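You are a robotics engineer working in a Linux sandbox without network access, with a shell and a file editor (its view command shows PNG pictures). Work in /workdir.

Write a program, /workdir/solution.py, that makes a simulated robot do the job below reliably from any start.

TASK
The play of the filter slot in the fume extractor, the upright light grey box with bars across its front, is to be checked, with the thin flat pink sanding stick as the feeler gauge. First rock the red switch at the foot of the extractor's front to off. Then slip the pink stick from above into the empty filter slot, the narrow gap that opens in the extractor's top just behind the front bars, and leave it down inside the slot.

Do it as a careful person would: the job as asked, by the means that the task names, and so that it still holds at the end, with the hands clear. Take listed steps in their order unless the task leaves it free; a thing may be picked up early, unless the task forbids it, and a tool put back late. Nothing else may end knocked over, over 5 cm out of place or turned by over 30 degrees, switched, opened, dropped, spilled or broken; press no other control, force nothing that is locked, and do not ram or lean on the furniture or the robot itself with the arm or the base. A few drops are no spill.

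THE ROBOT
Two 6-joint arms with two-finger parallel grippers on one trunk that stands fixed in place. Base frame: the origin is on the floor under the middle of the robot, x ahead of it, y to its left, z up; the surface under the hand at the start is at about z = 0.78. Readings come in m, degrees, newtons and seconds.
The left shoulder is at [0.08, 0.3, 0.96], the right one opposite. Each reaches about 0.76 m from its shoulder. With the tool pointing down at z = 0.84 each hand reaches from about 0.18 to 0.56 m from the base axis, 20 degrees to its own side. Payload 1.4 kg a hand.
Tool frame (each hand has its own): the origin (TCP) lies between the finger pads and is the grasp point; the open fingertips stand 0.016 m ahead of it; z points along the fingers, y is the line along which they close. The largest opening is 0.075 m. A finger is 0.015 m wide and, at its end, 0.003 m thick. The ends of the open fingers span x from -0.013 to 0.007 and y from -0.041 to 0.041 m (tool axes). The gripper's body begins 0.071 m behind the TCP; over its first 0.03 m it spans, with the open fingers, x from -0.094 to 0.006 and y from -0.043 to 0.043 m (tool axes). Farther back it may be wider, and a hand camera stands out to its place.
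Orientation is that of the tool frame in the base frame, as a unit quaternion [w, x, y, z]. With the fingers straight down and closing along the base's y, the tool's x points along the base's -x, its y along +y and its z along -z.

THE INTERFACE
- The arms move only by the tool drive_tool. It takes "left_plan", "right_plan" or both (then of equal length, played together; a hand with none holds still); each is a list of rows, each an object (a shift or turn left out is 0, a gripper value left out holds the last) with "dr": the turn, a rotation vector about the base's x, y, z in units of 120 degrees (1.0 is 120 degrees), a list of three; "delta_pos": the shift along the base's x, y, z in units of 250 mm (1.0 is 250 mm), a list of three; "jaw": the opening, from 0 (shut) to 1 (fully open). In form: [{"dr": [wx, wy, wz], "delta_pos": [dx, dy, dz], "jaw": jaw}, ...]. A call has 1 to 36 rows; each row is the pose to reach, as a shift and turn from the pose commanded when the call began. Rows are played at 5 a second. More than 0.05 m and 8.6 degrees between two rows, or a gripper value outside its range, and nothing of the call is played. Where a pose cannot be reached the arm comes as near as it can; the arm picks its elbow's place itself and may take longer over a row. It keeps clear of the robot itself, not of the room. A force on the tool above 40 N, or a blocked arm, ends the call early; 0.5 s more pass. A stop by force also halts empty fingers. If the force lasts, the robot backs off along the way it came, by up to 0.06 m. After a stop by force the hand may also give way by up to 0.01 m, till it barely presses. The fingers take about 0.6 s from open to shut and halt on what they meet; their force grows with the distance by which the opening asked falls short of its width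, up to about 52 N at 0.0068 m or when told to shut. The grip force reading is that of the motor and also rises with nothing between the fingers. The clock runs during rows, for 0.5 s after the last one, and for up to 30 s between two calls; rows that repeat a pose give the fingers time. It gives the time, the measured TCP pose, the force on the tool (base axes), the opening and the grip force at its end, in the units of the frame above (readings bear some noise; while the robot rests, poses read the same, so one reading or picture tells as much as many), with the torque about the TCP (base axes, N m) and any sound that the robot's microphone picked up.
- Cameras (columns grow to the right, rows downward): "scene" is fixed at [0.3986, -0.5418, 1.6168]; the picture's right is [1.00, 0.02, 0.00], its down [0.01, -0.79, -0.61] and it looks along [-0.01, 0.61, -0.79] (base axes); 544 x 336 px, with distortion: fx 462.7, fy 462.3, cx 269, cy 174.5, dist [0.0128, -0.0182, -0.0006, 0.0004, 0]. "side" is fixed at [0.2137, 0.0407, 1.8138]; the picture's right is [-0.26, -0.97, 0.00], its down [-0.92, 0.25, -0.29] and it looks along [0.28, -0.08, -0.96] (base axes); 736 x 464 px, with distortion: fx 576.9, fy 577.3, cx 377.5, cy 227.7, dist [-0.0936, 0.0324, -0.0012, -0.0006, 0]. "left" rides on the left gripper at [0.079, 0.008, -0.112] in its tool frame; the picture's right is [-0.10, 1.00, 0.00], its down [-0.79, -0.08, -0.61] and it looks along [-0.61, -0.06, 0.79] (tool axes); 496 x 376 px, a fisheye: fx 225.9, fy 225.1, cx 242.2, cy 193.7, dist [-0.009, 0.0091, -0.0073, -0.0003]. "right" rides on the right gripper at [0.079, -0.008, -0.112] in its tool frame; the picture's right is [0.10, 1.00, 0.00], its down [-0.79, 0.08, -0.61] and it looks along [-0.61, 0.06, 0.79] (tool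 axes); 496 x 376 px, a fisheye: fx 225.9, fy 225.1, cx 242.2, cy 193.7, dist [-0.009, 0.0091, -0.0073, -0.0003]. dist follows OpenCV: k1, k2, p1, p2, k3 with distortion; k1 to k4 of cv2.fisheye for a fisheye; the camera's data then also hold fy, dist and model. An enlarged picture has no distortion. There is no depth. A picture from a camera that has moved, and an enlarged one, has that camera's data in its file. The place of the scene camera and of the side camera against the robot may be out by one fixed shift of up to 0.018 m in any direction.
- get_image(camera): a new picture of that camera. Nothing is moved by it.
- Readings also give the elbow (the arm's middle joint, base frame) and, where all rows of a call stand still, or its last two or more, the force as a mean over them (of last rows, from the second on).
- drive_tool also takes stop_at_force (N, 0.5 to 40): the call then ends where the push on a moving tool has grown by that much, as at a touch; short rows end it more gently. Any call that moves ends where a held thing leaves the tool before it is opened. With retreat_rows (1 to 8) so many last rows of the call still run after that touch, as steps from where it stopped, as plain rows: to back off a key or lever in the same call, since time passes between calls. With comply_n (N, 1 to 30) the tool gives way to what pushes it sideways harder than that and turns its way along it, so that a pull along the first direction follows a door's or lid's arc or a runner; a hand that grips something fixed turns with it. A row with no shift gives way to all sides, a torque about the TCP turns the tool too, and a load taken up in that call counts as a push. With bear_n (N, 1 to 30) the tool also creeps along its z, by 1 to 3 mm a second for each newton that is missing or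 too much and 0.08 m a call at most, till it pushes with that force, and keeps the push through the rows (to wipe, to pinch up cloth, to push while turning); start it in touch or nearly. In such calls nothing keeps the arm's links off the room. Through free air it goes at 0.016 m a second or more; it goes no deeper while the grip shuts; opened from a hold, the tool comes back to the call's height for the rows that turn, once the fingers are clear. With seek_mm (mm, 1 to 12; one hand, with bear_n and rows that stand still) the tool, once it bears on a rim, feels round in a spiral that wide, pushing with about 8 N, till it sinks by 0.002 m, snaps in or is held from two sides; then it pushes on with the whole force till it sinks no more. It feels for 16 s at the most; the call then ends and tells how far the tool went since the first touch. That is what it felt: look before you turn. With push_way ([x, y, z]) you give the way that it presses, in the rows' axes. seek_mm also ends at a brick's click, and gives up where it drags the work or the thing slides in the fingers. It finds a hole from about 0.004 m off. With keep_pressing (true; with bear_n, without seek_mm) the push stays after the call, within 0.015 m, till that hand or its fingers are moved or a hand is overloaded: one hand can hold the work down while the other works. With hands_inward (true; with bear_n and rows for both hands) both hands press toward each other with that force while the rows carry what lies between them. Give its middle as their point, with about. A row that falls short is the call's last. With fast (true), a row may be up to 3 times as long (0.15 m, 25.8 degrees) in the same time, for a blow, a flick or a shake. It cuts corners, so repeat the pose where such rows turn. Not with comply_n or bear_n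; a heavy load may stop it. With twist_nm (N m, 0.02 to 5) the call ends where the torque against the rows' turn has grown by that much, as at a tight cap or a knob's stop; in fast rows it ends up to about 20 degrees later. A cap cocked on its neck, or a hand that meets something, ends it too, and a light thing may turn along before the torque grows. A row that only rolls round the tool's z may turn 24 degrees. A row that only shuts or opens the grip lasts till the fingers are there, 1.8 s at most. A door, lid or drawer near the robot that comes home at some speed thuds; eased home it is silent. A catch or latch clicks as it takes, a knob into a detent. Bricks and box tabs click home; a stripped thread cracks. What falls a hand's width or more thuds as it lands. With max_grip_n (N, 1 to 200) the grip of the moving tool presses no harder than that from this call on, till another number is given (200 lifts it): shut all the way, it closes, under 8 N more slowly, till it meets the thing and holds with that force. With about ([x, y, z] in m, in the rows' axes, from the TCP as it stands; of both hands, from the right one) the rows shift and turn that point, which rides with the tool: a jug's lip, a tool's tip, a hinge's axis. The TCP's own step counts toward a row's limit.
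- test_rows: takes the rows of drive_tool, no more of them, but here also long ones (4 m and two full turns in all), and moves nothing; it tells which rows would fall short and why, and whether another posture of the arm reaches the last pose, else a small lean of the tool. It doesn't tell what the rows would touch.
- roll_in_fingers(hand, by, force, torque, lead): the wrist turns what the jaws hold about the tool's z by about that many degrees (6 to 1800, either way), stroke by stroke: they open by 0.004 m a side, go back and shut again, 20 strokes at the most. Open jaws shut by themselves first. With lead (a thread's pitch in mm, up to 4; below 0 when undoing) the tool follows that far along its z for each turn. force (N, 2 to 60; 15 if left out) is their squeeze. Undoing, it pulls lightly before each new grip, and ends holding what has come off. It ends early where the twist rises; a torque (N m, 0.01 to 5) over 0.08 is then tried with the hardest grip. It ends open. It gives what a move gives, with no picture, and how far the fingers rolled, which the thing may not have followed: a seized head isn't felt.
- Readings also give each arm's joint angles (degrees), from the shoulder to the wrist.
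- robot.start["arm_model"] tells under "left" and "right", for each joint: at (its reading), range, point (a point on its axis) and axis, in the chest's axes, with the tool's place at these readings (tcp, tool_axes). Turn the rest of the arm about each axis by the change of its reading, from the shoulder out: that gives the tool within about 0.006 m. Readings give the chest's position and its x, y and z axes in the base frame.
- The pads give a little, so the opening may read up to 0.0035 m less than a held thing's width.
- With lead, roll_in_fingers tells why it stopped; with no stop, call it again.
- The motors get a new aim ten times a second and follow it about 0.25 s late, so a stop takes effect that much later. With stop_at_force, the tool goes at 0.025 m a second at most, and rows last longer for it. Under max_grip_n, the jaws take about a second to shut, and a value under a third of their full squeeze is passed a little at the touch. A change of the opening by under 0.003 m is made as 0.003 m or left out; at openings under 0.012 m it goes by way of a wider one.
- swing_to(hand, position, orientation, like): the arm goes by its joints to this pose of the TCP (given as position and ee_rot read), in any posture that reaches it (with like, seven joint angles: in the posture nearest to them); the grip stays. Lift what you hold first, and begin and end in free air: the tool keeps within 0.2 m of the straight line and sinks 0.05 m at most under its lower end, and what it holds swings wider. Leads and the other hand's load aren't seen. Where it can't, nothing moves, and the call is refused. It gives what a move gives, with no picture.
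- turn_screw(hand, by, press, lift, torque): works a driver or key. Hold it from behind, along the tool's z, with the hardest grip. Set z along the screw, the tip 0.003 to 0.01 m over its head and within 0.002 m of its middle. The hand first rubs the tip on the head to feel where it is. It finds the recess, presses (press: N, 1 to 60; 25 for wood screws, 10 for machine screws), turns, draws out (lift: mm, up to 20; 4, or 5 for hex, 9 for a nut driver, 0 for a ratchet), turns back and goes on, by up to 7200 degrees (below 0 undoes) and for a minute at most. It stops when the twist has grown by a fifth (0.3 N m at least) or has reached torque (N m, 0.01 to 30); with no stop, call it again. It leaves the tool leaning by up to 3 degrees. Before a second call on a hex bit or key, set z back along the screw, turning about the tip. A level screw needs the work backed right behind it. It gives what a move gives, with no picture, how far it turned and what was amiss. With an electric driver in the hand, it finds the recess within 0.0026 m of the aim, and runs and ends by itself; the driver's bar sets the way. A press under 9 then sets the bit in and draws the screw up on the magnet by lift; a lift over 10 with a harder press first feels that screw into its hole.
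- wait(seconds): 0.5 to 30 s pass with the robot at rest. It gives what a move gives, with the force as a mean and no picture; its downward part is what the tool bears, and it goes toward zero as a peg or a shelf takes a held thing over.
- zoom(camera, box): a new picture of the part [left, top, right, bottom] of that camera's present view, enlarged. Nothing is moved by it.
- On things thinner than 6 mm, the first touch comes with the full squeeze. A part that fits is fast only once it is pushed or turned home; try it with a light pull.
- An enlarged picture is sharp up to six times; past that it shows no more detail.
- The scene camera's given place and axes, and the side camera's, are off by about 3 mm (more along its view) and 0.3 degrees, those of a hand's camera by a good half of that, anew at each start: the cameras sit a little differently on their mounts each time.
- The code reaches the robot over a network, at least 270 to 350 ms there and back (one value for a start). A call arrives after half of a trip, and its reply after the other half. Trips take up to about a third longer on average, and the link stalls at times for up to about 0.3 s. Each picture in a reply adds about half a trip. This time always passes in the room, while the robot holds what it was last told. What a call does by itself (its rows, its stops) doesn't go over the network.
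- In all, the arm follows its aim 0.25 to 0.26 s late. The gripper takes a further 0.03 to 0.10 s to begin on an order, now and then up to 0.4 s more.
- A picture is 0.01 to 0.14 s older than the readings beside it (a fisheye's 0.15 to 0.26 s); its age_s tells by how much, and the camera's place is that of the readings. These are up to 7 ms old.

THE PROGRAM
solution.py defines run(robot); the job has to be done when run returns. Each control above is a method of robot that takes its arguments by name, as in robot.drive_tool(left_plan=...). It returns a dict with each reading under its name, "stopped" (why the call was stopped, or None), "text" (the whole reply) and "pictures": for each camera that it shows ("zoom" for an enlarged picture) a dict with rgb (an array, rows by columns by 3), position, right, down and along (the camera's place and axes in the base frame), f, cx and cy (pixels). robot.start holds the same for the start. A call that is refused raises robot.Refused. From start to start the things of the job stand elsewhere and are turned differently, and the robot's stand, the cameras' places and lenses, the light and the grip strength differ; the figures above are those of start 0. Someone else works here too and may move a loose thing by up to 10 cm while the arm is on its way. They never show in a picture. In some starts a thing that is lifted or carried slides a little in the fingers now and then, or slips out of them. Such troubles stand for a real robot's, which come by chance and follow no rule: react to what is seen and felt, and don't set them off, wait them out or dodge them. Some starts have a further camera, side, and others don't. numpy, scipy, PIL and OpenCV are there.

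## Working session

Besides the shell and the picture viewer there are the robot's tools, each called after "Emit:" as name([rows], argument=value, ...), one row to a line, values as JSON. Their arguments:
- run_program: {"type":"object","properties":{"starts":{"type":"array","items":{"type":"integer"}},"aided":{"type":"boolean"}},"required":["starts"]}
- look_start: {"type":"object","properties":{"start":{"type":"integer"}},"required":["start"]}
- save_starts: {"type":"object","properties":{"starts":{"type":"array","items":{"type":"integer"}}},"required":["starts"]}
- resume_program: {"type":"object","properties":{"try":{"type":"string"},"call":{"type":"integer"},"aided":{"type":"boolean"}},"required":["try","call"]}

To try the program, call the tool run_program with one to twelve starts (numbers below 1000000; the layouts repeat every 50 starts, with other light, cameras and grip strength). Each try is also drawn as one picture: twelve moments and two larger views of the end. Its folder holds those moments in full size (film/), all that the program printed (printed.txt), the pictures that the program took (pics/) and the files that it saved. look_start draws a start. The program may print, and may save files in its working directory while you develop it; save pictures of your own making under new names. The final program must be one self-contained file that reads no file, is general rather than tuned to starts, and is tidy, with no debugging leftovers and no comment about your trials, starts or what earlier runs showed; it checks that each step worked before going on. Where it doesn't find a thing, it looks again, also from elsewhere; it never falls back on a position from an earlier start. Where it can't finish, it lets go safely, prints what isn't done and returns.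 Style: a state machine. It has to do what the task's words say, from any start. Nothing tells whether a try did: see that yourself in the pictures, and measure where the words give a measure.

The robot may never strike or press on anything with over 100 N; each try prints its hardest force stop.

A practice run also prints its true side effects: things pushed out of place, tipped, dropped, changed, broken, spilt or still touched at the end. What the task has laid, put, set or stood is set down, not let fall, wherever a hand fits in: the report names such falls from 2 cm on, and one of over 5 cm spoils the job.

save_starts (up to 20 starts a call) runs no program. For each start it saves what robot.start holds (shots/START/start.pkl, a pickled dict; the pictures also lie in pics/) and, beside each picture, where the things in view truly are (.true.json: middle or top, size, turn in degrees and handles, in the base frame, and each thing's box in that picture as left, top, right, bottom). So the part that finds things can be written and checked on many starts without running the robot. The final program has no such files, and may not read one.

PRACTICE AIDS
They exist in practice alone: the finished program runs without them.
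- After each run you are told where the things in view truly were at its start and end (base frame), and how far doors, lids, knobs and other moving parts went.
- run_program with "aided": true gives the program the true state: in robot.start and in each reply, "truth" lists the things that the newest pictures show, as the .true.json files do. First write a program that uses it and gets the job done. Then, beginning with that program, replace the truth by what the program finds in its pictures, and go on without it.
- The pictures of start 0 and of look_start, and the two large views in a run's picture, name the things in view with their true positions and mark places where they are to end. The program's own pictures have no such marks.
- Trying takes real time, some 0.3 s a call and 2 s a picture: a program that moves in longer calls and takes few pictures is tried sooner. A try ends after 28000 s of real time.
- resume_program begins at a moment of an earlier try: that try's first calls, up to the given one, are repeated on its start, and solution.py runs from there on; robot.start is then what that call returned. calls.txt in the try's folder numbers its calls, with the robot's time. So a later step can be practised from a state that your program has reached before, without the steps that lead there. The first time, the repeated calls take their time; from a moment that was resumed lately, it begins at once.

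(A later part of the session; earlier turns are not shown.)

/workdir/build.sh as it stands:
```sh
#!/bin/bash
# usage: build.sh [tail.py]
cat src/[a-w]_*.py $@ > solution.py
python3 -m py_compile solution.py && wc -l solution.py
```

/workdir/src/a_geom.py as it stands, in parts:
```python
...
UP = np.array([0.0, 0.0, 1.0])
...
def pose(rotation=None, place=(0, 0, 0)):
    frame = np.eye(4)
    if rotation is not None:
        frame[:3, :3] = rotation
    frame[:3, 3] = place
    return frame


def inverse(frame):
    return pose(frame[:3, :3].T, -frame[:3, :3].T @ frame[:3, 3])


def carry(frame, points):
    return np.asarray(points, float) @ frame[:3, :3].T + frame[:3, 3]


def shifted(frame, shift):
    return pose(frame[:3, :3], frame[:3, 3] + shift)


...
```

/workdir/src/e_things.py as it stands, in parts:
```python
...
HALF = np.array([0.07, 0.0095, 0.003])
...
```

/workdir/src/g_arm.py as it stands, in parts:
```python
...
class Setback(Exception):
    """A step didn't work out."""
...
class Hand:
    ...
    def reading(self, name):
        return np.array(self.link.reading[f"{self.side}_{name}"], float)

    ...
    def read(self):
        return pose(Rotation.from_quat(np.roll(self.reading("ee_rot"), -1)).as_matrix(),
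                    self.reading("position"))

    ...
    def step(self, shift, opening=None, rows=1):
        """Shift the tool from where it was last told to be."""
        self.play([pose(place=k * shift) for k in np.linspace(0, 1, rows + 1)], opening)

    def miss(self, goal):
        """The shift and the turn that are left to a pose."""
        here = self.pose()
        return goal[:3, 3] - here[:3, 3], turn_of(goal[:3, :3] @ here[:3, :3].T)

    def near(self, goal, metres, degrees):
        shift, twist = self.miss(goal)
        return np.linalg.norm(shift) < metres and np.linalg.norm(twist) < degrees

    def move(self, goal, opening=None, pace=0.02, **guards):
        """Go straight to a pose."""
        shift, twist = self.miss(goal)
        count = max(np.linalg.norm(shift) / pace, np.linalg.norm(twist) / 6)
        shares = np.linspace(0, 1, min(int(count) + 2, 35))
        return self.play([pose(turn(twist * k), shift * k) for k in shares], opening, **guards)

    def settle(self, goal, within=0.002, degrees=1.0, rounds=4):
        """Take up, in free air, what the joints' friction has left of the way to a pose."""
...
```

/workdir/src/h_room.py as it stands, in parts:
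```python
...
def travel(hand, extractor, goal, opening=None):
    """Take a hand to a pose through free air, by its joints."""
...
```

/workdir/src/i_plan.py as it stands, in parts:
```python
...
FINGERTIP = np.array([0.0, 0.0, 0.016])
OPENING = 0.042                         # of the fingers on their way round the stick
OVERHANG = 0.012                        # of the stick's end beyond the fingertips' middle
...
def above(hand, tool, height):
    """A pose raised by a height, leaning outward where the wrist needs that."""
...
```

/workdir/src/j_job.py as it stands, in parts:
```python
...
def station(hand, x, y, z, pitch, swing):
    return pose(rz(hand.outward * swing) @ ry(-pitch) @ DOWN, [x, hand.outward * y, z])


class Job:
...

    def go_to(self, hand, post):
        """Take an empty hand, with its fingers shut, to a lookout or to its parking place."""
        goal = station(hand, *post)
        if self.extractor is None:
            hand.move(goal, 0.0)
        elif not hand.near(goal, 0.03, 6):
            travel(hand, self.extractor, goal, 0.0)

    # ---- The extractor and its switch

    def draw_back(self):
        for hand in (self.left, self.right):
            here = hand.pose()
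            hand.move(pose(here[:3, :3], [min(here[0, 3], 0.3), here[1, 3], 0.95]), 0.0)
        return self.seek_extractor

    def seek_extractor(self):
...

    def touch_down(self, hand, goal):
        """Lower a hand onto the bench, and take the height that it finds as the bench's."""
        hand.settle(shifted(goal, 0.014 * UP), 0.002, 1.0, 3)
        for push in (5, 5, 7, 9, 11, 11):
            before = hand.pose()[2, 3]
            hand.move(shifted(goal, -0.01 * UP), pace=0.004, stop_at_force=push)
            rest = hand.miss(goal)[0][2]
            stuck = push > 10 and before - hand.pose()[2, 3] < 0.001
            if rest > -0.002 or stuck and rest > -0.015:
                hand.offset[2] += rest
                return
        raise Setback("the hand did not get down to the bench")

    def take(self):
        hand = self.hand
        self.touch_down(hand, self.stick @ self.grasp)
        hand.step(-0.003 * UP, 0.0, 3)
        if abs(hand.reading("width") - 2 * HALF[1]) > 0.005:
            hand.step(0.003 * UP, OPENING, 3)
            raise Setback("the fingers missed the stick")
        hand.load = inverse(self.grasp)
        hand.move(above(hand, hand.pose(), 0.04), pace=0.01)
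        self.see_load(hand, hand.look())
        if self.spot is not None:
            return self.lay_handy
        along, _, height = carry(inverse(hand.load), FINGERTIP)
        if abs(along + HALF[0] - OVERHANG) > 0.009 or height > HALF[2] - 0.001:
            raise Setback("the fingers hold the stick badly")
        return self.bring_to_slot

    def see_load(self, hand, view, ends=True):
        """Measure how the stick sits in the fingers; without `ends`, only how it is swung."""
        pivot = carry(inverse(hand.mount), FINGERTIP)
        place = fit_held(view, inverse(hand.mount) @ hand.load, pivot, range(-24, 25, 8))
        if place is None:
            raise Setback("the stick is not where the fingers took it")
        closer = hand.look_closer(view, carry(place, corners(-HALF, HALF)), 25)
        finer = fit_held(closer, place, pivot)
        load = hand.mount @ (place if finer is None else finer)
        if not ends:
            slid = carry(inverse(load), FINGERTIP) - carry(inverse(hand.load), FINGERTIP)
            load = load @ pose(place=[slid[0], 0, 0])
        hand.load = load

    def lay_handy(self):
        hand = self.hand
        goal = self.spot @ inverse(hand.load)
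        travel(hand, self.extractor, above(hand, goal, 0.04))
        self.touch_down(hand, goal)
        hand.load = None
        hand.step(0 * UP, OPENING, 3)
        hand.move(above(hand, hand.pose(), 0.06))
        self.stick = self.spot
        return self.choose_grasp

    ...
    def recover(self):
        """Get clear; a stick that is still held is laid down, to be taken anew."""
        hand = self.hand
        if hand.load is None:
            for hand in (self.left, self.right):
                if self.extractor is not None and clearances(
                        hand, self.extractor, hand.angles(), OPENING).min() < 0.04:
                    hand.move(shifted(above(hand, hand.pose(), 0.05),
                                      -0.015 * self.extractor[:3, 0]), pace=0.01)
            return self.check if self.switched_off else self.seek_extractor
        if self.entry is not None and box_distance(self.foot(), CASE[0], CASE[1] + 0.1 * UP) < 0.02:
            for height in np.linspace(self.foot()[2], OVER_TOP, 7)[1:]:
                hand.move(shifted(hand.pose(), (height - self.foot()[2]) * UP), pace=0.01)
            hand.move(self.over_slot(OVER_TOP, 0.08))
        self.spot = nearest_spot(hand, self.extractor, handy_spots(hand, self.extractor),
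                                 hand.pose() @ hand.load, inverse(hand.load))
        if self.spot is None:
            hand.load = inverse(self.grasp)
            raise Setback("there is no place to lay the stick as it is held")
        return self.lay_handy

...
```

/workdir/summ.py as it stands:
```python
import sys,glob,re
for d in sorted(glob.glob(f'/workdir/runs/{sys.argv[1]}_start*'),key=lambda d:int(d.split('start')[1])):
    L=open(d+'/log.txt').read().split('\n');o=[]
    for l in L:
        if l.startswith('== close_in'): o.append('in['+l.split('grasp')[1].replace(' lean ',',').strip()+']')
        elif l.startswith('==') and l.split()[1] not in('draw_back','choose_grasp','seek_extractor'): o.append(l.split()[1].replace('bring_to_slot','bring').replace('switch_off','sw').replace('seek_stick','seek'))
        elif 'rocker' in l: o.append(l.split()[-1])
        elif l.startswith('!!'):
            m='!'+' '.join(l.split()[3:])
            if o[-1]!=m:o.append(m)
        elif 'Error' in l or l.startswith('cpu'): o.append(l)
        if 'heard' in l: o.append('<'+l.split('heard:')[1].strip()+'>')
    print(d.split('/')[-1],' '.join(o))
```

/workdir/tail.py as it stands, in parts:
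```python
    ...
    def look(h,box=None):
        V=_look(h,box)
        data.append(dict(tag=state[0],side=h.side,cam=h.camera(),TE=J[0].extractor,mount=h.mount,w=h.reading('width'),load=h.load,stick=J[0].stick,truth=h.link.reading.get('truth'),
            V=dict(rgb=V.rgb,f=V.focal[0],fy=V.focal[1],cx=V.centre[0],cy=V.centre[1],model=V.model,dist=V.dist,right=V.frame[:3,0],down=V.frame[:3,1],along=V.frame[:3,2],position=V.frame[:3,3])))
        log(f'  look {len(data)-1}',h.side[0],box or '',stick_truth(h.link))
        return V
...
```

```bash
cd /workdir && cp -r src old/src_011 && python3 - <<'EOF'
import re
p='src/j_job.py';s=open(p).read()
old=s[s.index('    def go_to(self, hand, post):'):s.index('    # ---- The extractor and its switch')]
new='''    def go_to(self, hand, post):
        """Take an empty hand to a lookout or to its parking place."""
        goal = station(hand, *post)
        if self.extractor is None:
            hand.move(goal)
        elif not hand.near(goal, 0.03, 6):
            travel(hand, self.extractor, goal)

'''
s=s.replace(old,new)
old=s[s.index('    def touch_down(self, hand, goal):'):s.index('    def see_load(')]
new='''    def touch_down(self, hand, goal):
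        """Lower a hand onto the bench, and take the height that it finds as the bench's."""
        hand.settle(shifted(goal, 0.014 * UP), 0.002, 1.0, 3)
        for _ in range(11):
            before = hand.miss(goal)[0][2]
            hand.move(shifted(goal, (-before - 0.005) * UP))
            rest, push = hand.miss(goal)[0][2], hand.reading("force")[2]
            if push > 4.5 and rest - before < 0.003 or push > 9:
                if abs(rest) > 0.016:
                    break
                hand.offset[2] += rest
                return
        raise Setback("the hand did not find the bench where it should be")

    def take(self):
        hand = self.hand
        self.touch_down(hand, self.stick @ self.grasp)
        hand.step(0 * UP, 0.0, 3)
        if abs(hand.reading("width") - 2 * HALF[1]) > 0.005:
            hand.step(0.003 * UP, OPENING, 3)
            raise Setback("the fingers missed the stick")
        hand.load = inverse(self.grasp)
        hand.settle(above(hand, hand.pose(), 0.04), 0.012, 3.0)
        self.see_load(hand, hand.look())
        if self.spot is not None:
            return self.lay_handy
        if abs(carry(inverse(hand.load), FINGERTIP)[0] + HALF[0] - OVERHANG) > 0.009:
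            raise Setback("the fingers hold the stick badly")
        return self.bring_to_slot

'''
s=s.replace(old,new)
s=s.replace('''        hand.move(above(hand, hand.pose(), 0.06))
        self.stick = self.spot''','''        hand.settle(above(hand, hand.pose(), 0.06), 0.012, 3.0)
        self.stick = self.spot''')
s=s.replace('''                    hand.move(shifted(above(hand, hand.pose(), 0.05),
                                      -0.015 * self.extractor[:3, 0]), pace=0.01)''','''                    clear = shifted(above(hand, hand.pose(), 0.05), -0.015 * self.extractor[:3, 0])
                    hand.settle(clear, 0.012, 3.0)''')
open(p,'w').write(s)
EOF
./build.sh tail.py
```

```text
1414 solution.py
```

Emit:
run_program(starts=[8,12,13,10,14,15,17,19,21,22,23,24], aided=true)

```text
start 8: the program ran to its end; ended at 162 s after 106 calls; force stops 0; side effects: none; picture: runs/012_start8/film.png
truly, at the start (base frame, m): extractor switch middle [0.527, -0.163, 0.803], turned to 12.0 degrees (shut -12.0, open 12.0); sanding stick middle [0.485, 0.066, 0.783], turned 71.0 degrees; extractor filter slot top [0.546, -0.094, 0.824], turned -87.0 degrees; airbrush needle stop middle [0.645, 0.295, 0.939], turned to 0.0 degrees (shut 0.0, open 270.0); fume extractor cord middle [0.626, -0.222, 0.807]; fume extractor middle [0.574, -0.093, 0.882], turned -87.0 degrees; sanding stick middle [0.655, -0.274, 0.783], turned -90.0 degrees; extractor rotor middle [0.587, -0.092, 0.899], turned to 0.1 degrees (shut 0.0, open 360.0); airbrush holder middle [0.677, 0.315, 0.852], turned -90.0 degrees; airbrush middle [0.691, 0.345, 0.908], turned -134.0 degrees; sanding stick middle [0.685, -0.27, 0.783], turned -92.0 degrees; airbrush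 trigger middle [0.705, 0.354, 0.919], turned to -0.0 degrees (shut 0.0, open 22.0); fume extractor plug middle [0.697, -0.161, 0.801], turned -83.0 degrees; pressure knob middle [0.745, -0.23, 0.916], turned to 150.0 degrees (shut 0.0, open 300.0); braided air hose middle [0.675, 0.074, 0.799]; airbrush cup lid middle [0.73, 0.175, 0.785], turned -90.0 degrees
truly, at the end (base frame, m): extractor switch middle [0.527, -0.163, 0.802], turned to -12.0 degrees (shut -12.0, open 12.0); sanding stick middle [0.547, -0.056, 0.895], turned 90.0 degrees; extractor filter slot top [0.546, -0.094, 0.824], turned -87.0 degrees; airbrush needle stop middle [0.645, 0.295, 0.939], turned to 0.0 degrees (shut 0.0, open 270.0); extractor rotor middle [0.587, -0.092, 0.899], turned to 0.1 degrees (shut 0.0, open 360.0); fume extractor cord middle [0.626, -0.222, 0.807]; fume extractor middle [0.574, -0.093, 0.882], turned -87.0 degrees
truly, parts that move: extractor switch turns from -12 (shut) to 12 (open) degrees: 12 at the start, -12 to 12 on the way, -12 at the end; airbrush needle stop turns from 0 (shut) to 270 (open) degrees: 0 at the start, 0 to 0 on the way, 0 at the end; extractor rotor turns from 0 (shut) to 360 (open) degrees: 0.1 at the start, 0.1 to 0.1 on the way, 0.1 at the end; airbrush trigger turns from 0 (shut) to 22 (open) degrees: -0 at the start, -0 to -0 on the way, -0 at the end; pressure knob turns from 0 (shut) to 300 (open) degrees: 150 at the start, 150 to 150 on the way, 150 at the end; tank drain lever turns from 0 (shut) to 90 (open) degrees: 0 at the start, 0 to 0 on the way, 0 at the end; compressor switch turns from -12 (shut) to 12 (open) degrees: 12 at the start, 12 to 12 on the way, 12 at the end

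start 12: the program ran to its end; ended at 153 s after 101 calls; force stops 0; side effects: none; picture: runs/012_start12/film.png
truly, at the start (base frame, m): extractor switch middle [0.477, -0.163, 0.803], turned to 12.0 degrees (shut -12.0, open 12.0); sanding stick middle [0.442, 0.145, 0.783], turned -124.0 degrees; extractor filter slot top [0.496, -0.094, 0.824], turned -87.0 degrees; airbrush needle stop middle [0.595, 0.295, 0.939], turned to 0.0 degrees (shut 0.0, open 270.0); fume extractor cord middle [0.576, -0.222, 0.807]; sanding stick middle [0.605, -0.274, 0.783], turned -90.0 degrees; airbrush holder middle [0.627, 0.315, 0.852], turned -90.0 degrees; fume extractor middle [0.524, -0.093, 0.882], turned -87.0 degrees; extractor rotor middle [0.537, -0.092, 0.899], turned to 0.1 degrees (shut 0.0, open 360.0); airbrush middle [0.641, 0.345, 0.908], turned -134.0 degrees; sanding stick middle [0.635, -0.27, 0.783], turned -92.0 degrees; pressure knob middle [0.695, -0.23, 0.916], turned to 150.0 degrees (shut 0.0, open 300.0); airbrush cup lid middle [0.68, 0.175, 0.785], turned -90.0 degrees; braided air hose middle [0.625, 0.074, 0.799]; tank drain lever middle [0.748, -0.308, 0.864], turned to 0.0 degrees (shut 0.0, open 90.0); spring cover plate middle [0.732, 0.171, 0.844], turned -90.0 degrees
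truly, at the end (base frame, m): extractor switch middle [0.477, -0.163, 0.802], turned to -12.0 degrees (shut -12.0, open 12.0); sanding stick middle [0.495, -0.054, 0.895], turned 93.0 degrees; extractor filter slot top [0.496, -0.094, 0.824], turned -87.0 degrees; airbrush needle stop middle [0.595, 0.295, 0.939], turned to 0.0 degrees (shut 0.0, open 270.0); fume extractor cord middle [0.576, -0.222, 0.807]; extractor rotor middle [0.537, -0.092, 0.899], turned to 0.0 degrees (shut 0.0, open 360.0); airbrush middle [0.641, 0.345, 0.908], turned -134.0 degrees; airbrush trigger middle [0.655, 0.354, 0.919], turned to -0.0 degrees (shut 0.0, open 22.0); fume extractor middle [0.524, -0.093, 0.882], turned -87.0 degrees; sanding stick middle [0.605, -0.274, 0.783], turned -90.0 degrees; airbrush holder middle [0.627, 0.315, 0.852], turned -90.0 degrees; sanding stick middle [0.635, -0.27, 0.783], turned -92.0 degrees
truly, parts that move: extractor switch turns from -12 (shut) to 12 (open) degrees: 12 at the start, -12 to 12 on the way, -12 at the end; airbrush needle stop turns from 0 (shut) to 270 (open) degrees: 0 at the start, 0 to 0 on the way, 0 at the end; extractor rotor turns from 0 (shut) to 360 (open) degrees: 0.1 at the start, 0 to 0.1 on the way, 0 at the end; pressure knob turns from 0 (shut) to 300 (open) degrees: 150 at the start, 150 to 150 on the way, 150 at the end; tank drain lever turns from 0 (shut) to 90 (open) degrees: 0 at the start, 0 to 0 on the way, 0 at the end; compressor switch turns from -12 (shut) to 12 (open) degrees: 12 at the start, 12 to 12 on the way, 12 at the end; airbrush trigger turns from 0 (shut) to 22 (open) degrees: -0 at the start, -0 to -0 on the way, -0 at the end

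start 13: the program ran to its end; ended at 201 s after 129 calls; force stops 0; side effects: none; picture: runs/012_start13/film.png
truly, at the start (base frame, m): extractor switch middle [0.527, -0.113, 0.803], turned to 12.0 degrees (shut -12.0, open 12.0); sanding stick middle [0.473, 0.108, 0.783], turned -10.0 degrees; extractor filter slot top [0.546, -0.044, 0.824], turned -87.0 degrees; airbrush needle stop middle [0.645, 0.345, 0.939], turned to 0.0 degrees (shut 0.0, open 270.0); fume extractor cord middle [0.626, -0.172, 0.807]; sanding stick middle [0.655, -0.224, 0.783], turned -90.0 degrees; airbrush holder middle [0.677, 0.365, 0.852], turned -90.0 degrees; sanding stick middle [0.685, -0.22, 0.783], turned -92.0 degrees; fume extractor middle [0.574, -0.043, 0.882], turned -87.0 degrees; extractor rotor middle [0.587, -0.042, 0.899], turned to 0.1 degrees (shut 0.0, open 360.0); airbrush middle [0.691, 0.395, 0.908], turned -134.0 degrees; airbrush trigger middle [0.705, 0.404, 0.919], turned to -0.0 degrees (shut 0.0, open 22.0); braided air hose middle [0.675, 0.124, 0.799]; airbrush cup lid middle [0.73, 0.225, 0.785], turned -90.0 degrees; fume extractor plug middle [0.697, -0.111, 0.801], turned -83.0 degrees; pressure knob middle [0.745, -0.18, 0.916], turned to 150.0 degrees (shut 0.0, open 300.0)
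truly, at the end (base frame, m): extractor switch middle [0.527, -0.113, 0.802], turned to -12.0 degrees (shut -12.0, open 12.0); sanding stick middle [0.548, -0.006, 0.895], turned 2.0 degrees; extractor filter slot top [0.546, -0.044, 0.824], turned -87.0 degrees; airbrush needle stop middle [0.645, 0.345, 0.939], turned to 0.0 degrees (shut 0.0, open 270.0); airbrush middle [0.691, 0.395, 0.908], turned -134.0 degrees; airbrush trigger middle [0.705, 0.404, 0.919], turned to -0.0 degrees (shut 0.0, open 22.0); airbrush holder middle [0.677, 0.365, 0.852], turned -90.0 degrees
truly, parts that move: extractor switch turns from -12 (shut) to 12 (open) degrees: 12 at the start, -12 to 12 on the way, -12 at the end; airbrush needle stop turns from 0 (shut) to 270 (open) degrees: 0 at the start, 0 to 0 on the way, 0 at the end; extractor rotor turns from 0 (shut) to 360 (open) degrees: 0.1 at the start, 0.1 to 0.1 on the way, 0.1 at the end; airbrush trigger turns from 0 (shut) to 22 (open) degrees: -0 at the start, -0 to -0 on the way, -0 at the end; pressure knob turns from 0 (shut) to 300 (open) degrees: 150 at the start, 150 to 150 on the way, 150 at the end; tank drain lever turns from 0 (shut) to 90 (open) degrees: 0 at the start, 0 to 0 on the way, 0 at the end; compressor switch turns from -12 (shut) to 12 (open) degrees: 12 at the start, 12 to 12 on the way, 12 at the end

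start 10: the program ran to its end; ended at 155 s after 99 calls; force stops 0; side effects: none; picture: runs/012_start10/film.png
truly, at the start (base frame, m): extractor switch middle [0.427, -0.113, 0.803], turned to 12.0 degrees (shut -12.0, open 12.0); sanding stick middle [0.422, 0.139, 0.783], turned 29.0 degrees; extractor filter slot top [0.446, -0.044, 0.824], turned -87.0 degrees; fume extractor cord middle [0.526, -0.172, 0.807]; airbrush holder middle [0.577, 0.365, 0.852], turned -90.0 degrees; sanding stick middle [0.555, -0.224, 0.783], turned -90.0 degrees; airbrush middle [0.591, 0.395, 0.908], turned -134.0 degrees; sanding stick middle [0.585, -0.22, 0.783], turned -92.0 degrees; airbrush trigger middle [0.605, 0.404, 0.919], turned to -0.0 degrees (shut 0.0, open 22.0); airbrush cup lid middle [0.63, 0.225, 0.785], turned -90.0 degrees; braided air hose middle [0.575, 0.124, 0.799]; fume extractor middle [0.474, -0.043, 0.882], turned -87.0 degrees; extractor rotor middle [0.487, -0.042, 0.899], turned to 0.1 degrees (shut 0.0, open 360.0); pressure knob middle [0.645, -0.18, 0.916], turned to 150.0 degrees (shut 0.0, open 300.0); spring cover plate middle [0.682, 0.221, 0.844], turned -90.0 degrees; tank drain lever middle [0.698, -0.258, 0.864], turned to 0.0 degrees (shut 0.0, open 90.0)
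truly, at the end (base frame, m): extractor switch middle [0.427, -0.113, 0.802], turned to -12.0 degrees (shut -12.0, open 12.0); sanding stick middle [0.447, -0.005, 0.895], turned -90.0 degrees; extractor filter slot top [0.446, -0.044, 0.824], turned -87.0 degrees; airbrush needle stop middle [0.545, 0.345, 0.939], turned to 0.0 degrees (shut 0.0, open 270.0); airbrush middle [0.591, 0.395, 0.908], turned -134.0 degrees; airbrush trigger middle [0.605, 0.404, 0.919], turned to -0.0 degrees (shut 0.0, open 22.0); fume extractor cord middle [0.526, -0.172, 0.807]; airbrush holder middle [0.577, 0.365, 0.852], turned -90.0 degrees; sanding stick middle [0.555, -0.224, 0.783], turned -90.0 degrees; extractor rotor middle [0.487, -0.042, 0.899], turned to 0.1 degrees (shut 0.0, open 360.0); fume extractor middle [0.474, -0.043, 0.882], turned -87.0 degrees; sanding stick middle [0.585, -0.22, 0.783], turned -92.0 degrees; pressure knob middle [0.645, -0.18, 0.916], turned to 150.0 degrees (shut 0.0, open 300.0); braided air hose middle [0.575, 0.124, 0.799]
truly, parts that move: extractor switch turns from -12 (shut) to 12 (open) degrees: 12 at the start, -12 to 12 on the way, -12 at the end; airbrush trigger turns from 0 (shut) to 22 (open) degrees: -0 at the start, -0 to -0 on the way, -0 at the end; extractor rotor turns from 0 (shut) to 360 (open) degrees: 0.1 at the start, 0.1 to 0.1 on the way, 0.1 at the end; pressure knob turns from 0 (shut) to 300 (open) degrees: 150 at the start, 150 to 150 on the way, 150 at the end; tank drain lever turns from 0 (shut) to 90 (open) degrees: 0 at the start, 0 to 0 on the way, 0 at the end; compressor switch turns from -12 (shut) to 12 (open) degrees: 12 at the start, 12 to 12 on the way, 12 at the end; airbrush needle stop turns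 from 0 (shut) to 270 (open) degrees: 0 at the start, 0 to 0 on the way, 0 at the end

start 14: the program ran to its end; ended at 206 s after 131 calls; force stops 0; side effects: none; picture: runs/012_start14/film.png
truly, at the start (base frame, m): extractor switch middle [0.427, -0.113, 0.803], turned to 12.0 degrees (shut -12.0, open 12.0); sanding stick middle [0.429, 0.15, 0.783], turned 138.0 degrees; extractor filter slot top [0.446, -0.044, 0.824], turned -87.0 degrees; fume extractor cord middle [0.526, -0.172, 0.807]; airbrush holder middle [0.577, 0.365, 0.852], turned -90.0 degrees; sanding stick middle [0.555, -0.224, 0.783], turned -90.0 degrees; airbrush middle [0.591, 0.395, 0.908], turned -134.0 degrees; sanding stick middle [0.585, -0.22, 0.783], turned -92.0 degrees; airbrush trigger middle [0.605, 0.404, 0.919], turned to -0.0 degrees (shut 0.0, open 22.0); airbrush cup lid middle [0.63, 0.225, 0.785], turned -90.0 degrees; braided air hose middle [0.575, 0.124, 0.799]; fume extractor middle [0.474, -0.043, 0.882], turned -87.0 degrees; extractor rotor middle [0.487, -0.042, 0.899], turned to 0.1 degrees (shut 0.0, open 360.0); pressure knob middle [0.645, -0.18, 0.916], turned to 150.0 degrees (shut 0.0, open 300.0); fume extractor plug middle [0.597, -0.111, 0.801], turned -83.0 degrees; spring cover plate middle [0.682, 0.221, 0.844], turned -90.0 degrees
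truly, at the end (base frame, m): extractor switch middle [0.427, -0.113, 0.802], turned to -12.0 degrees (shut -12.0, open 12.0); sanding stick middle [0.446, -0.005, 0.895], turned 4.0 degrees; extractor filter slot top [0.446, -0.044, 0.824], turned -87.0 degrees; airbrush needle stop middle [0.545, 0.345, 0.939], turned to 0.0 degrees (shut 0.0, open 270.0); airbrush middle [0.591, 0.395, 0.908], turned -134.0 degrees; airbrush trigger middle [0.605, 0.404, 0.919], turned to -0.0 degrees (shut 0.0, open 22.0); fume extractor cord middle [0.526, -0.172, 0.807]; airbrush holder middle [0.577, 0.365, 0.852], turned -90.0 degrees; sanding stick middle [0.555, -0.224, 0.783], turned -90.0 degrees; extractor rotor middle [0.487, -0.042, 0.899], turned to 0.1 degrees (shut 0.0, open 360.0); fume extractor middle [0.474, -0.043, 0.882], turned -87.0 degrees; sanding stick middle [0.585, -0.22, 0.783], turned -92.0 degrees; pressure knob middle [0.645, -0.18, 0.916], turned to 150.0 degrees (shut 0.0, open 300.0)
truly, parts that move: extractor switch turns from -12 (shut) to 12 (open) degrees: 12 at the start, -12 to 12 on the way, -12 at the end; airbrush trigger turns from 0 (shut) to 22 (open) degrees: -0 at the start, -0 to -0 on the way, -0 at the end; extractor rotor turns from 0 (shut) to 360 (open) degrees: 0.1 at the start, 0.1 to 0.1 on the way, 0.1 at the end; pressure knob turns from 0 (shut) to 300 (open) degrees: 150 at the start, 150 to 150 on the way, 150 at the end; tank drain lever turns from 0 (shut) to 90 (open) degrees: 0 at the start, 0 to 0 on the way, 0 at the end; compressor switch turns from -12 (shut) to 12 (open) degrees: 12 at the start, 12 to 12 on the way, 12 at the end; airbrush needle stop turns from 0 (shut) to 270 (open) degrees: 0 at the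 start, 0 to 0 on the way, 0 at the end

start 15: the program ran to its end; ended at 203 s after 132 calls; force stops 0; side effects: none; picture: runs/012_start15/film.png
truly, at the start (base frame, m): extractor switch middle [0.527, -0.113, 0.803], turned to 12.0 degrees (shut -12.0, open 12.0); sanding stick middle [0.541, 0.21, 0.783], turned 122.0 degrees; extractor filter slot top [0.546, -0.044, 0.824], turned -87.0 degrees; airbrush needle stop middle [0.645, 0.345, 0.939], turned to 0.0 degrees (shut 0.0, open 270.0); fume extractor cord middle [0.626, -0.172, 0.807]; sanding stick middle [0.655, -0.224, 0.783], turned -90.0 degrees; airbrush holder middle [0.677, 0.365, 0.852], turned -90.0 degrees; sanding stick middle [0.685, -0.22, 0.783], turned -92.0 degrees; fume extractor middle [0.574, -0.043, 0.882], turned -87.0 degrees; airbrush middle [0.691, 0.395, 0.908], turned -134.0 degrees; extractor rotor middle [0.587, -0.042, 0.899], turned to 0.1 degrees (shut 0.0, open 360.0); braided air hose middle [0.675, 0.124, 0.799]; airbrush cup lid middle [0.73, 0.225, 0.785], turned -90.0 degrees; fume extractor plug middle [0.697, -0.111, 0.801], turned -83.0 degrees; pressure knob middle [0.745, -0.18, 0.916], turned to 150.0 degrees (shut 0.0, open 300.0); spring cover plate middle [0.782, 0.221, 0.844], turned -90.0 degrees
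truly, at the end (base frame, m): extractor switch middle [0.527, -0.113, 0.802], turned to -12.0 degrees (shut -12.0, open 12.0); sanding stick middle [0.548, -0.007, 0.895], turned 24.0 degrees; extractor filter slot top [0.546, -0.044, 0.824], turned -87.0 degrees; airbrush needle stop middle [0.645, 0.345, 0.939], turned to 0.0 degrees (shut 0.0, open 270.0); fume extractor cord middle [0.626, -0.172, 0.807]
truly, parts that move: extractor switch turns from -12 (shut) to 12 (open) degrees: 12 at the start, -12 to 12 on the way, -12 at the end; airbrush needle stop turns from 0 (shut) to 270 (open) degrees: 0 at the start, 0 to 0 on the way, 0 at the end; extractor rotor turns from 0 (shut) to 360 (open) degrees: 0.1 at the start, 0.1 to 0.1 on the way, 0.1 at the end; pressure knob turns from 0 (shut) to 300 (open) degrees: 150 at the start, 150 to 150 on the way, 150 at the end; tank drain lever turns from 0 (shut) to 90 (open) degrees: 0 at the start, 0 to 0 on the way, 0 at the end; compressor switch turns from -12 (shut) to 12 (open) degrees: 12 at the start, 12 to 12 on the way, 12 at the end; airbrush trigger turns from 0 (shut) to 22 (open) degrees: -0 at the start, -0 to -0 on the way, -0 at the end

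start 17: the program ran to its end; ended at 159 s after 106 calls; force stops 0; side effects: none; picture: runs/012_start17/film.png
truly, at the start (base frame, m): extractor switch middle [0.477, -0.163, 0.803], turned to 12.0 degrees (shut -12.0, open 12.0); sanding stick middle [0.463, 0.124, 0.783], turned -96.0 degrees; extractor filter slot top [0.496, -0.094, 0.824], turned -87.0 degrees; airbrush needle stop middle [0.595, 0.295, 0.939], turned to 0.0 degrees (shut 0.0, open 270.0); fume extractor cord middle [0.576, -0.222, 0.807]; sanding stick middle [0.605, -0.274, 0.783], turned -90.0 degrees; airbrush holder middle [0.627, 0.315, 0.852], turned -90.0 degrees; fume extractor middle [0.524, -0.093, 0.882], turned -87.0 degrees; extractor rotor middle [0.537, -0.092, 0.899], turned to 0.1 degrees (shut 0.0, open 360.0); sanding stick middle [0.635, -0.27, 0.783], turned -92.0 degrees; airbrush middle [0.641, 0.345, 0.908], turned -134.0 degrees; airbrush trigger middle [0.655, 0.354, 0.919], turned to -0.0 degrees (shut 0.0, open 22.0); fume extractor plug middle [0.647, -0.161, 0.801], turned -83.0 degrees; pressure knob middle [0.695, -0.23, 0.916], turned to 150.0 degrees (shut 0.0, open 300.0); airbrush cup lid middle [0.68, 0.175, 0.785], turned -90.0 degrees; braided air hose middle [0.625, 0.074, 0.799]
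truly, at the end (base frame, m): extractor switch middle [0.477, -0.163, 0.802], turned to -12.0 degrees (shut -12.0, open 12.0); sanding stick middle [0.498, -0.056, 0.895], turned -93.0 degrees; extractor filter slot top [0.496, -0.094, 0.824], turned -87.0 degrees; airbrush needle stop middle [0.595, 0.295, 0.939], turned to 0.0 degrees (shut 0.0, open 270.0); fume extractor cord middle [0.576, -0.222, 0.807]; extractor rotor middle [0.537, -0.092, 0.899], turned to 0.0 degrees (shut 0.0, open 360.0); fume extractor middle [0.524, -0.093, 0.882], turned -87.0 degrees; airbrush middle [0.641, 0.345, 0.908], turned -134.0 degrees; airbrush trigger middle [0.655, 0.354, 0.919], turned to -0.0 degrees (shut 0.0, open 22.0); sanding stick middle [0.605, -0.274, 0.783], turned -90.0 degrees; airbrush holder middle [0.627, 0.315, 0.852], turned -90.0 degrees; sanding stick middle [0.635, -0.27, 0.783], turned -92.0 degrees
truly, parts that move: extractor switch turns from -12 (shut) to 12 (open) degrees: 12 at the start, -12 to 12 on the way, -12 at the end; airbrush needle stop turns from 0 (shut) to 270 (open) degrees: 0 at the start, 0 to 0 on the way, 0 at the end; extractor rotor turns from 0 (shut) to 360 (open) degrees: 0.1 at the start, 0 to 0.1 on the way, 0 at the end; airbrush trigger turns from 0 (shut) to 22 (open) degrees: -0 at the start, -0 to -0 on the way, -0 at the end; pressure knob turns from 0 (shut) to 300 (open) degrees: 150 at the start, 150 to 150 on the way, 150 at the end; tank drain lever turns from 0 (shut) to 90 (open) degrees: 0 at the start, 0 to 0 on the way, 0 at the end; compressor switch turns from -12 (shut) to 12 (open) degrees: 12 at the start, 12 to 12 on the way, 12 at the end

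start 19: the program ran to its end; ended at 158 s after 106 calls; force stops 0; side effects: none; picture: runs/012_start19/film.png
truly, at the start (base frame, m): extractor switch middle [0.477, -0.163, 0.803], turned to 12.0 degrees (shut -12.0, open 12.0); sanding stick middle [0.46, 0.14, 0.783], turned -133.0 degrees; extractor filter slot top [0.496, -0.094, 0.824], turned -87.0 degrees; airbrush needle stop middle [0.595, 0.295, 0.939], turned to 0.0 degrees (shut 0.0, open 270.0); fume extractor cord middle [0.576, -0.222, 0.807]; sanding stick middle [0.605, -0.274, 0.783], turned -90.0 degrees; airbrush holder middle [0.627, 0.315, 0.852], turned -90.0 degrees; fume extractor middle [0.524, -0.093, 0.882], turned -87.0 degrees; extractor rotor middle [0.537, -0.092, 0.899], turned to 0.1 degrees (shut 0.0, open 360.0); sanding stick middle [0.635, -0.27, 0.783], turned -92.0 degrees; airbrush middle [0.641, 0.345, 0.908], turned -134.0 degrees; airbrush trigger middle [0.655, 0.354, 0.919], turned to -0.0 degrees (shut 0.0, open 22.0); fume extractor plug middle [0.647, -0.161, 0.801], turned -83.0 degrees; pressure knob middle [0.695, -0.23, 0.916], turned to 150.0 degrees (shut 0.0, open 300.0); airbrush cup lid middle [0.68, 0.175, 0.785], turned -90.0 degrees; braided air hose middle [0.625, 0.074, 0.799]
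truly, at the end (base frame, m): extractor switch middle [0.477, -0.163, 0.802], turned to -12.0 degrees (shut -12.0, open 12.0); sanding stick middle [0.497, -0.057, 0.895], turned 91.0 degrees; extractor filter slot top [0.496, -0.094, 0.824], turned -87.0 degrees; airbrush needle stop middle [0.595, 0.295, 0.939], turned to 0.0 degrees (shut 0.0, open 270.0); airbrush middle [0.641, 0.345, 0.908], turned -134.0 degrees; airbrush trigger middle [0.655, 0.354, 0.919], turned to -0.0 degrees (shut 0.0, open 22.0); fume extractor cord middle [0.576, -0.222, 0.807]; extractor rotor middle [0.537, -0.092, 0.899], turned to 0.0 degrees (shut 0.0, open 360.0); fume extractor middle [0.524, -0.093, 0.882], turned -87.0 degrees; sanding stick middle [0.605, -0.274, 0.783], turned -90.0 degrees; airbrush holder middle [0.627, 0.315, 0.852], turned -90.0 degrees; sanding stick middle [0.635, -0.27, 0.783], turned -92.0 degrees
truly, parts that move: extractor switch turns from -12 (shut) to 12 (open) degrees: 12 at the start, -12 to 12 on the way, -12 at the end; airbrush needle stop turns from 0 (shut) to 270 (open) degrees: 0 at the start, 0 to 0 on the way, 0 at the end; extractor rotor turns from 0 (shut) to 360 (open) degrees: 0.1 at the start, 0 to 0.1 on the way, 0 at the end; airbrush trigger turns from 0 (shut) to 22 (open) degrees: -0 at the start, -0 to -0 on the way, -0 at the end; pressure knob turns from 0 (shut) to 300 (open) degrees: 150 at the start, 150 to 150 on the way, 150 at the end; tank drain lever turns from 0 (shut) to 90 (open) degrees: 0 at the start, 0 to 0 on the way, 0 at the end; compressor switch turns from -12 (shut) to 12 (open) degrees: 12 at the start, 12 to 12 on the way, 12 at the end

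start 21: the program ran to its end; ended at 202 s after 130 calls; force stops 0; side effects: none; picture: runs/012_start21/film.png
truly, at the start (base frame, m): extractor switch middle [0.527, -0.113, 0.803], turned to 12.0 degrees (shut -12.0, open 12.0); sanding stick middle [0.493, 0.258, 0.783], turned 178.0 degrees; extractor filter slot top [0.546, -0.044, 0.824], turned -87.0 degrees; airbrush needle stop middle [0.645, 0.345, 0.939], turned to 0.0 degrees (shut 0.0, open 270.0); fume extractor cord middle [0.626, -0.172, 0.807]; sanding stick middle [0.655, -0.224, 0.783], turned -90.0 degrees; airbrush holder middle [0.677, 0.365, 0.852], turned -90.0 degrees; sanding stick middle [0.685, -0.22, 0.783], turned -92.0 degrees; fume extractor middle [0.574, -0.043, 0.882], turned -87.0 degrees; airbrush middle [0.691, 0.395, 0.908], turned -134.0 degrees; extractor rotor middle [0.587, -0.042, 0.899], turned to 0.1 degrees (shut 0.0, open 360.0); airbrush trigger middle [0.705, 0.404, 0.919], turned to -0.0 degrees (shut 0.0, open 22.0); braided air hose middle [0.675, 0.124, 0.799]; airbrush cup lid middle [0.73, 0.225, 0.785], turned -90.0 degrees; fume extractor plug middle [0.697, -0.111, 0.801], turned -83.0 degrees; pressure knob middle [0.745, -0.18, 0.916], turned to 150.0 degrees (shut 0.0, open 300.0)
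truly, at the end (base frame, m): extractor switch middle [0.527, -0.113, 0.802], turned to -12.0 degrees (shut -12.0, open 12.0); sanding stick middle [0.546, -0.006, 0.895], turned 8.0 degrees; extractor filter slot top [0.546, -0.044, 0.824], turned -87.0 degrees; airbrush needle stop middle [0.645, 0.345, 0.939], turned to 0.0 degrees (shut 0.0, open 270.0); fume extractor cord middle [0.626, -0.172, 0.807]
truly, parts that move: extractor switch turns from -12 (shut) to 12 (open) degrees: 12 at the start, -12 to 12 on the way, -12 at the end; airbrush needle stop turns from 0 (shut) to 270 (open) degrees: 0 at the start, 0 to 0 on the way, 0 at the end; extractor rotor turns from 0 (shut) to 360 (open) degrees: 0.1 at the start, 0 to 0.1 on the way, 0 at the end; airbrush trigger turns from 0 (shut) to 22 (open) degrees: -0 at the start, -0 to -0 on the way, -0 at the end; pressure knob turns from 0 (shut) to 300 (open) degrees: 150 at the start, 150 to 150 on the way, 150 at the end; tank drain lever turns from 0 (shut) to 90 (open) degrees: 0 at the start, 0 to 0 on the way, 0 at the end; compressor switch turns from -12 (shut) to 12 (open) degrees: 12 at the start, 12 to 12 on the way, 12 at the end

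start 22: the program ran to its end; ended at 163 s after 107 calls; force stops 0; side effects: none; picture: runs/012_start22/film.png
truly, at the start (base frame, m): extractor switch middle [0.477, -0.163, 0.803], turned to 12.0 degrees (shut -12.0, open 12.0); sanding stick middle [0.424, 0.209, 0.783], turned -122.0 degrees; extractor filter slot top [0.496, -0.094, 0.824], turned -87.0 degrees; airbrush needle stop middle [0.595, 0.295, 0.939], turned to 0.0 degrees (shut 0.0, open 270.0); fume extractor cord middle [0.576, -0.222, 0.807]; sanding stick middle [0.605, -0.274, 0.783], turned -90.0 degrees; airbrush holder middle [0.627, 0.315, 0.852], turned -90.0 degrees; fume extractor middle [0.524, -0.093, 0.882], turned -87.0 degrees; extractor rotor middle [0.537, -0.092, 0.899], turned to 0.1 degrees (shut 0.0, open 360.0); airbrush middle [0.641, 0.345, 0.908], turned -134.0 degrees; sanding stick middle [0.635, -0.27, 0.783], turned -92.0 degrees; fume extractor plug middle [0.647, -0.161, 0.801], turned -83.0 degrees; pressure knob middle [0.695, -0.23, 0.916], turned to 150.0 degrees (shut 0.0, open 300.0); airbrush cup lid middle [0.68, 0.175, 0.785], turned -90.0 degrees; braided air hose middle [0.625, 0.074, 0.799]; tank drain lever middle [0.748, -0.308, 0.864], turned to 0.0 degrees (shut 0.0, open 90.0)
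truly, at the end (base frame, m): extractor switch middle [0.478, -0.164, 0.802], turned to -12.0 degrees (shut -12.0, open 12.0); sanding stick middle [0.497, -0.057, 0.895], turned -87.0 degrees; extractor filter slot top [0.496, -0.095, 0.824], turned -87.0 degrees; airbrush needle stop middle [0.595, 0.295, 0.939], turned to 0.0 degrees (shut 0.0, open 270.0); airbrush middle [0.641, 0.345, 0.908], turned -134.0 degrees; airbrush trigger middle [0.655, 0.354, 0.919], turned to -0.0 degrees (shut 0.0, open 22.0); airbrush holder middle [0.627, 0.315, 0.852], turned -90.0 degrees; fume extractor cord middle [0.576, -0.222, 0.807]; extractor rotor middle [0.538, -0.092, 0.899], turned to 0.1 degrees (shut 0.0, open 360.0); fume extractor middle [0.525, -0.093, 0.882], turned -87.0 degrees; sanding stick middle [0.605, -0.274, 0.783], turned -90.0 degrees; sanding stick middle [0.635, -0.27, 0.783], turned -92.0 degrees
truly, parts that move: extractor switch turns from -12 (shut) to 12 (open) degrees: 12 at the start, -12 to 12 on the way, -12 at the end; airbrush needle stop turns from 0 (shut) to 270 (open) degrees: 0 at the start, 0 to 0 on the way, 0 at the end; extractor rotor turns from 0 (shut) to 360 (open) degrees: 0.1 at the start, 0.1 to 0.1 on the way, 0.1 at the end; pressure knob turns from 0 (shut) to 300 (open) degrees: 150 at the start, 150 to 150 on the way, 150 at the end; tank drain lever turns from 0 (shut) to 90 (open) degrees: 0 at the start, 0 to 0 on the way, 0 at the end; compressor switch turns from -12 (shut) to 12 (open) degrees: 12 at the start, 12 to 12 on the way, 12 at the end; airbrush trigger turns from 0 (shut) to 22 (open) degrees: -0 at the start, -0 to -0 on the way, -0 at the end

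start 23: the program ran to its end; ended at 166 s after 111 calls; force stops 0; side effects: none; picture: runs/012_start23/film.png
truly, at the start (base frame, m): extractor switch middle [0.477, -0.163, 0.803], turned to 12.0 degrees (shut -12.0, open 12.0); sanding stick middle [0.477, 0.195, 0.783], turned -111.0 degrees; extractor filter slot top [0.496, -0.094, 0.824], turned -87.0 degrees; fume extractor cord middle [0.576, -0.222, 0.807]; sanding stick middle [0.605, -0.274, 0.783], turned -90.0 degrees; airbrush holder middle [0.627, 0.315, 0.852], turned -90.0 degrees; fume extractor middle [0.524, -0.093, 0.882], turned -87.0 degrees; extractor rotor middle [0.537, -0.092, 0.899], turned to 0.1 degrees (shut 0.0, open 360.0); sanding stick middle [0.635, -0.27, 0.783], turned -92.0 degrees; airbrush middle [0.641, 0.345, 0.908], turned -134.0 degrees; fume extractor plug middle [0.647, -0.161, 0.801], turned -83.0 degrees; pressure knob middle [0.695, -0.23, 0.916], turned to 150.0 degrees (shut 0.0, open 300.0); airbrush cup lid middle [0.68, 0.175, 0.785], turned -90.0 degrees; braided air hose middle [0.625, 0.074, 0.799]; tank drain lever middle [0.748, -0.308, 0.864], turned to 0.0 degrees (shut 0.0, open 90.0); spring cover plate middle [0.732, 0.171, 0.844], turned -90.0 degrees
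truly, at the end (base frame, m): extractor switch middle [0.477, -0.163, 0.802], turned to -12.0 degrees (shut -12.0, open 12.0); sanding stick middle [0.492, -0.056, 0.895], turned 97.0 degrees; extractor filter slot top [0.496, -0.094, 0.824], turned -87.0 degrees; airbrush needle stop middle [0.595, 0.295, 0.939], turned to 0.0 degrees (shut 0.0, open 270.0); airbrush middle [0.641, 0.345, 0.908], turned -134.0 degrees; airbrush trigger middle [0.655, 0.354, 0.919], turned to -0.0 degrees (shut 0.0, open 22.0); fume extractor cord middle [0.576, -0.222, 0.807]; extractor rotor middle [0.537, -0.092, 0.899], turned to 0.1 degrees (shut 0.0, open 360.0); fume extractor middle [0.524, -0.093, 0.882], turned -87.0 degrees; airbrush holder middle [0.627, 0.315, 0.852], turned -90.0 degrees; sanding stick middle [0.605, -0.274, 0.783], turned -90.0 degrees; sanding stick middle [0.635, -0.27, 0.783], turned -92.0 degrees
truly, parts that move: extractor switch turns from -12 (shut) to 12 (open) degrees: 12 at the start, -12 to 12 on the way, -12 at the end; extractor rotor turns from 0 (shut) to 360 (open) degrees: 0.1 at the start, 0.1 to 0.1 on the way, 0.1 at the end; pressure knob turns from 0 (shut) to 300 (open) degrees: 150 at the start, 150 to 150 on the way, 150 at the end; tank drain lever turns from 0 (shut) to 90 (open) degrees: 0 at the start, 0 to 0 on the way, 0 at the end; compressor switch turns from -12 (shut) to 12 (open) degrees: 12 at the start, 12 to 12 on the way, 12 at the end; airbrush needle stop turns from 0 (shut) to 270 (open) degrees: 0 at the start, 0 to 0 on the way, 0 at the end; airbrush trigger turns from 0 (shut) to 22 (open) degrees: -0 at the start, -0 to -0 on the way, -0 at the end

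start 24: the program ran to its end; ended at 198 s after 134 calls; force stops 0; side effects: none; picture: runs/012_start24/film.png
truly, at the start (base frame, m): extractor switch middle [0.427, -0.163, 0.803], turned to 12.0 degrees (shut -12.0, open 12.0); sanding stick middle [0.405, 0.124, 0.783], turned 70.0 degrees; extractor filter slot top [0.446, -0.094, 0.824], turned -87.0 degrees; airbrush needle stop middle [0.545, 0.295, 0.939], turned to 0.0 degrees (shut 0.0, open 270.0); fume extractor cord middle [0.526, -0.222, 0.807]; sanding stick middle [0.555, -0.274, 0.783], turned -90.0 degrees; airbrush holder middle [0.577, 0.315, 0.852], turned -90.0 degrees; airbrush middle [0.591, 0.345, 0.908], turned -134.0 degrees; sanding stick middle [0.585, -0.27, 0.783], turned -92.0 degrees; fume extractor middle [0.474, -0.093, 0.882], turned -87.0 degrees; extractor rotor middle [0.487, -0.092, 0.899], turned to 0.1 degrees (shut 0.0, open 360.0); fume extractor plug middle [0.597, -0.161, 0.801], turned -83.0 degrees; pressure knob middle [0.645, -0.23, 0.916], turned to 150.0 degrees (shut 0.0, open 300.0); airbrush cup lid middle [0.63, 0.175, 0.785], turned -90.0 degrees; tank drain lever middle [0.698, -0.308, 0.864], turned to 0.0 degrees (shut 0.0, open 90.0); braided air hose middle [0.575, 0.074, 0.799]
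truly, at the end (base frame, m): extractor switch middle [0.427, -0.163, 0.802], turned to -12.0 degrees (shut -12.0, open 12.0); sanding stick middle [0.447, -0.056, 0.895], turned 4.0 degrees; extractor filter slot top [0.446, -0.094, 0.824], turned -87.0 degrees; airbrush needle stop middle [0.545, 0.295, 0.939], turned to 0.0 degrees (shut 0.0, open 270.0); airbrush middle [0.591, 0.345, 0.908], turned -134.0 degrees; airbrush trigger middle [0.605, 0.354, 0.919], turned to -0.0 degrees (shut 0.0, open 22.0); fume extractor cord middle [0.526, -0.222, 0.807]; extractor rotor middle [0.487, -0.092, 0.899], turned to 0.1 degrees (shut 0.0, open 360.0); fume extractor middle [0.474, -0.093, 0.882], turned -87.0 degrees; sanding stick middle [0.555, -0.274, 0.783], turned -90.0 degrees; airbrush holder middle [0.577, 0.315, 0.852], turned -90.0 degrees; sanding stick middle [0.585, -0.27, 0.783], turned -92.0 degrees; pressure knob middle [0.645, -0.23, 0.916], turned to 150.0 degrees (shut 0.0, open 300.0); fume extractor plug middle [0.597, -0.161, 0.801], turned -83.0 degrees; model stowage box middle [0.56, 0.6, 0.79], turned -80.0 degrees; toothpick with putty middle [0.649, 0.411, 0.783], turned 59.0 degrees
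truly, parts that move: extractor switch turns from -12 (shut) to 12 (open) degrees: 12 at the start, -12 to 12 on the way, -12 at the end; airbrush needle stop turns from 0 (shut) to 270 (open) degrees: 0 at the start, 0 to 0 on the way, 0 at the end; extractor rotor turns from 0 (shut) to 360 (open) degrees: 0.1 at the start, 0.1 to 0.1 on the way, 0.1 at the end; pressure knob turns from 0 (shut) to 300 (open) degrees: 150 at the start, 150 to 150 on the way, 150 at the end; tank drain lever turns from 0 (shut) to 90 (open) degrees: 0 at the start, 0 to 0 on the way, 0 at the end; compressor switch turns from -12 (shut) to 12 (open) degrees: 12 at the start, 12 to 12 on the way, 12 at the end; airbrush trigger turns from 0 (shut) to 22 (open) degrees: -0 at the start, -0 to -0 on the way, -0 at the end
```

```bash
cd /workdir && python3 summ.py 012; cat runs/012_start*/printed.txt | sort | uniq -c | head; sed -n '/== take/,/== bring/p' runs/012_start22/log.txt | cut -c1-180
```

```text
012_start8 sw 11 <click> -8 seek in[-58,10 direct] take bring lower let_go check -9 finish cpu 20
012_start10 sw 11 <click> -9 seek in[-58,15 direct] take bring lower let_go check -7 finish cpu 20
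012_start12 sw 12 <click> -7 seek in[-58,15 direct] take bring lower let_go check -8 finish cpu 17
012_start13 sw 11 <click> -9 seek in[0,-40 shift] take lay_handy in[-58,15 direct] take bring lower let_go check -7 finish cpu 20
012_start14 sw 11 <click> -8 seek in[0,-30 shift] take lay_handy in[-58,15 direct] take bring lower let_go check -7 finish cpu 22
012_start15 sw 11 <click> -8 seek in[0,-30 shift] take lay_handy in[-58,15 direct] take bring lower let_go check -7 finish cpu 19
012_start17 sw 11 <click> -9 seek in[-58,15 direct] take bring lower let_go check -9 finish cpu 17
012_start19 sw 11 <click> -9 seek in[-58,15 direct] take bring lower let_go check -8 finish cpu 17
012_start21 sw 11 <click> -9 seek in[0,-15 shift] take lay_handy in[-58,15 direct] take bring lower let_go check -8 finish cpu 20
012_start22 sw 11 <click> -8 seek in[-58,15 direct] take bring lower let_go check -8 finish cpu 17
012_start23 sw 11 <click> -9 seek in[-58,5 direct] take bring lower let_go check -8 finish cpu 17
012_start24 sw 12 <click> -9 seek in[0,0 shift] take lay_handy in[-58,15 direct] take bring lower let_go check -8 finish cpu 22
== take stick [-86.3 306.2   3. ] 55
  67s l n2 tip [-121.7  261.    13.6] F [-0.3  2.9  1.6] w 42.2 g 0  
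  68s l n2 tip [-120.5  258.7   13.4] F [-1.9  1.4  0.9] w 42.2 g 0  
  69s l n2 tip [-119.5  257.6    9.6] F [-1.8  1.1  1.7] w 42.2 g 0  
  71s l n2 tip [-118.6  257.2    4. ] F [ 1.  -0.3  0.9] w 42.2 g 0  
  72s l n2 tip [-118.   258.5    3.7] F [-0.4 -0.3  4.8] w 42.2 g 0  
  74s l n4 tip [-121.9  260.7    1.1] F [-0.8  0.8  3.6] w 18.2 g 50  
  75s l n4 tip [-123.2  262.3   28.5] F [-1.5  1.7 -1.6] w 18.2 g 50 foot [-49.9 367.3  31.2] ax [32.8 47.   0.4] 
  77s l n2 tip [-120.2  259.9   41.4] F [-1.4  1.9 -1.8] w 18.2 g 50 foot [-46.8 364.8  44.1] ax [32.8 47.   0.3] 
  look 11 l  TRUE [-87. 308.  43.] yaw -126.0 tilt 0 foot 40
  look 12 l [183, 0, 280, 211] TRUE [-87. 308.  43.] yaw -126.0 tilt 0 foot 40
    load tip [-59.5  -1.4  -0.6] lean 15.1 side 0.8 centre [-86.4 309.   42.3] ax [33.5 46.5  0.3]
== bring_to_slot 
```

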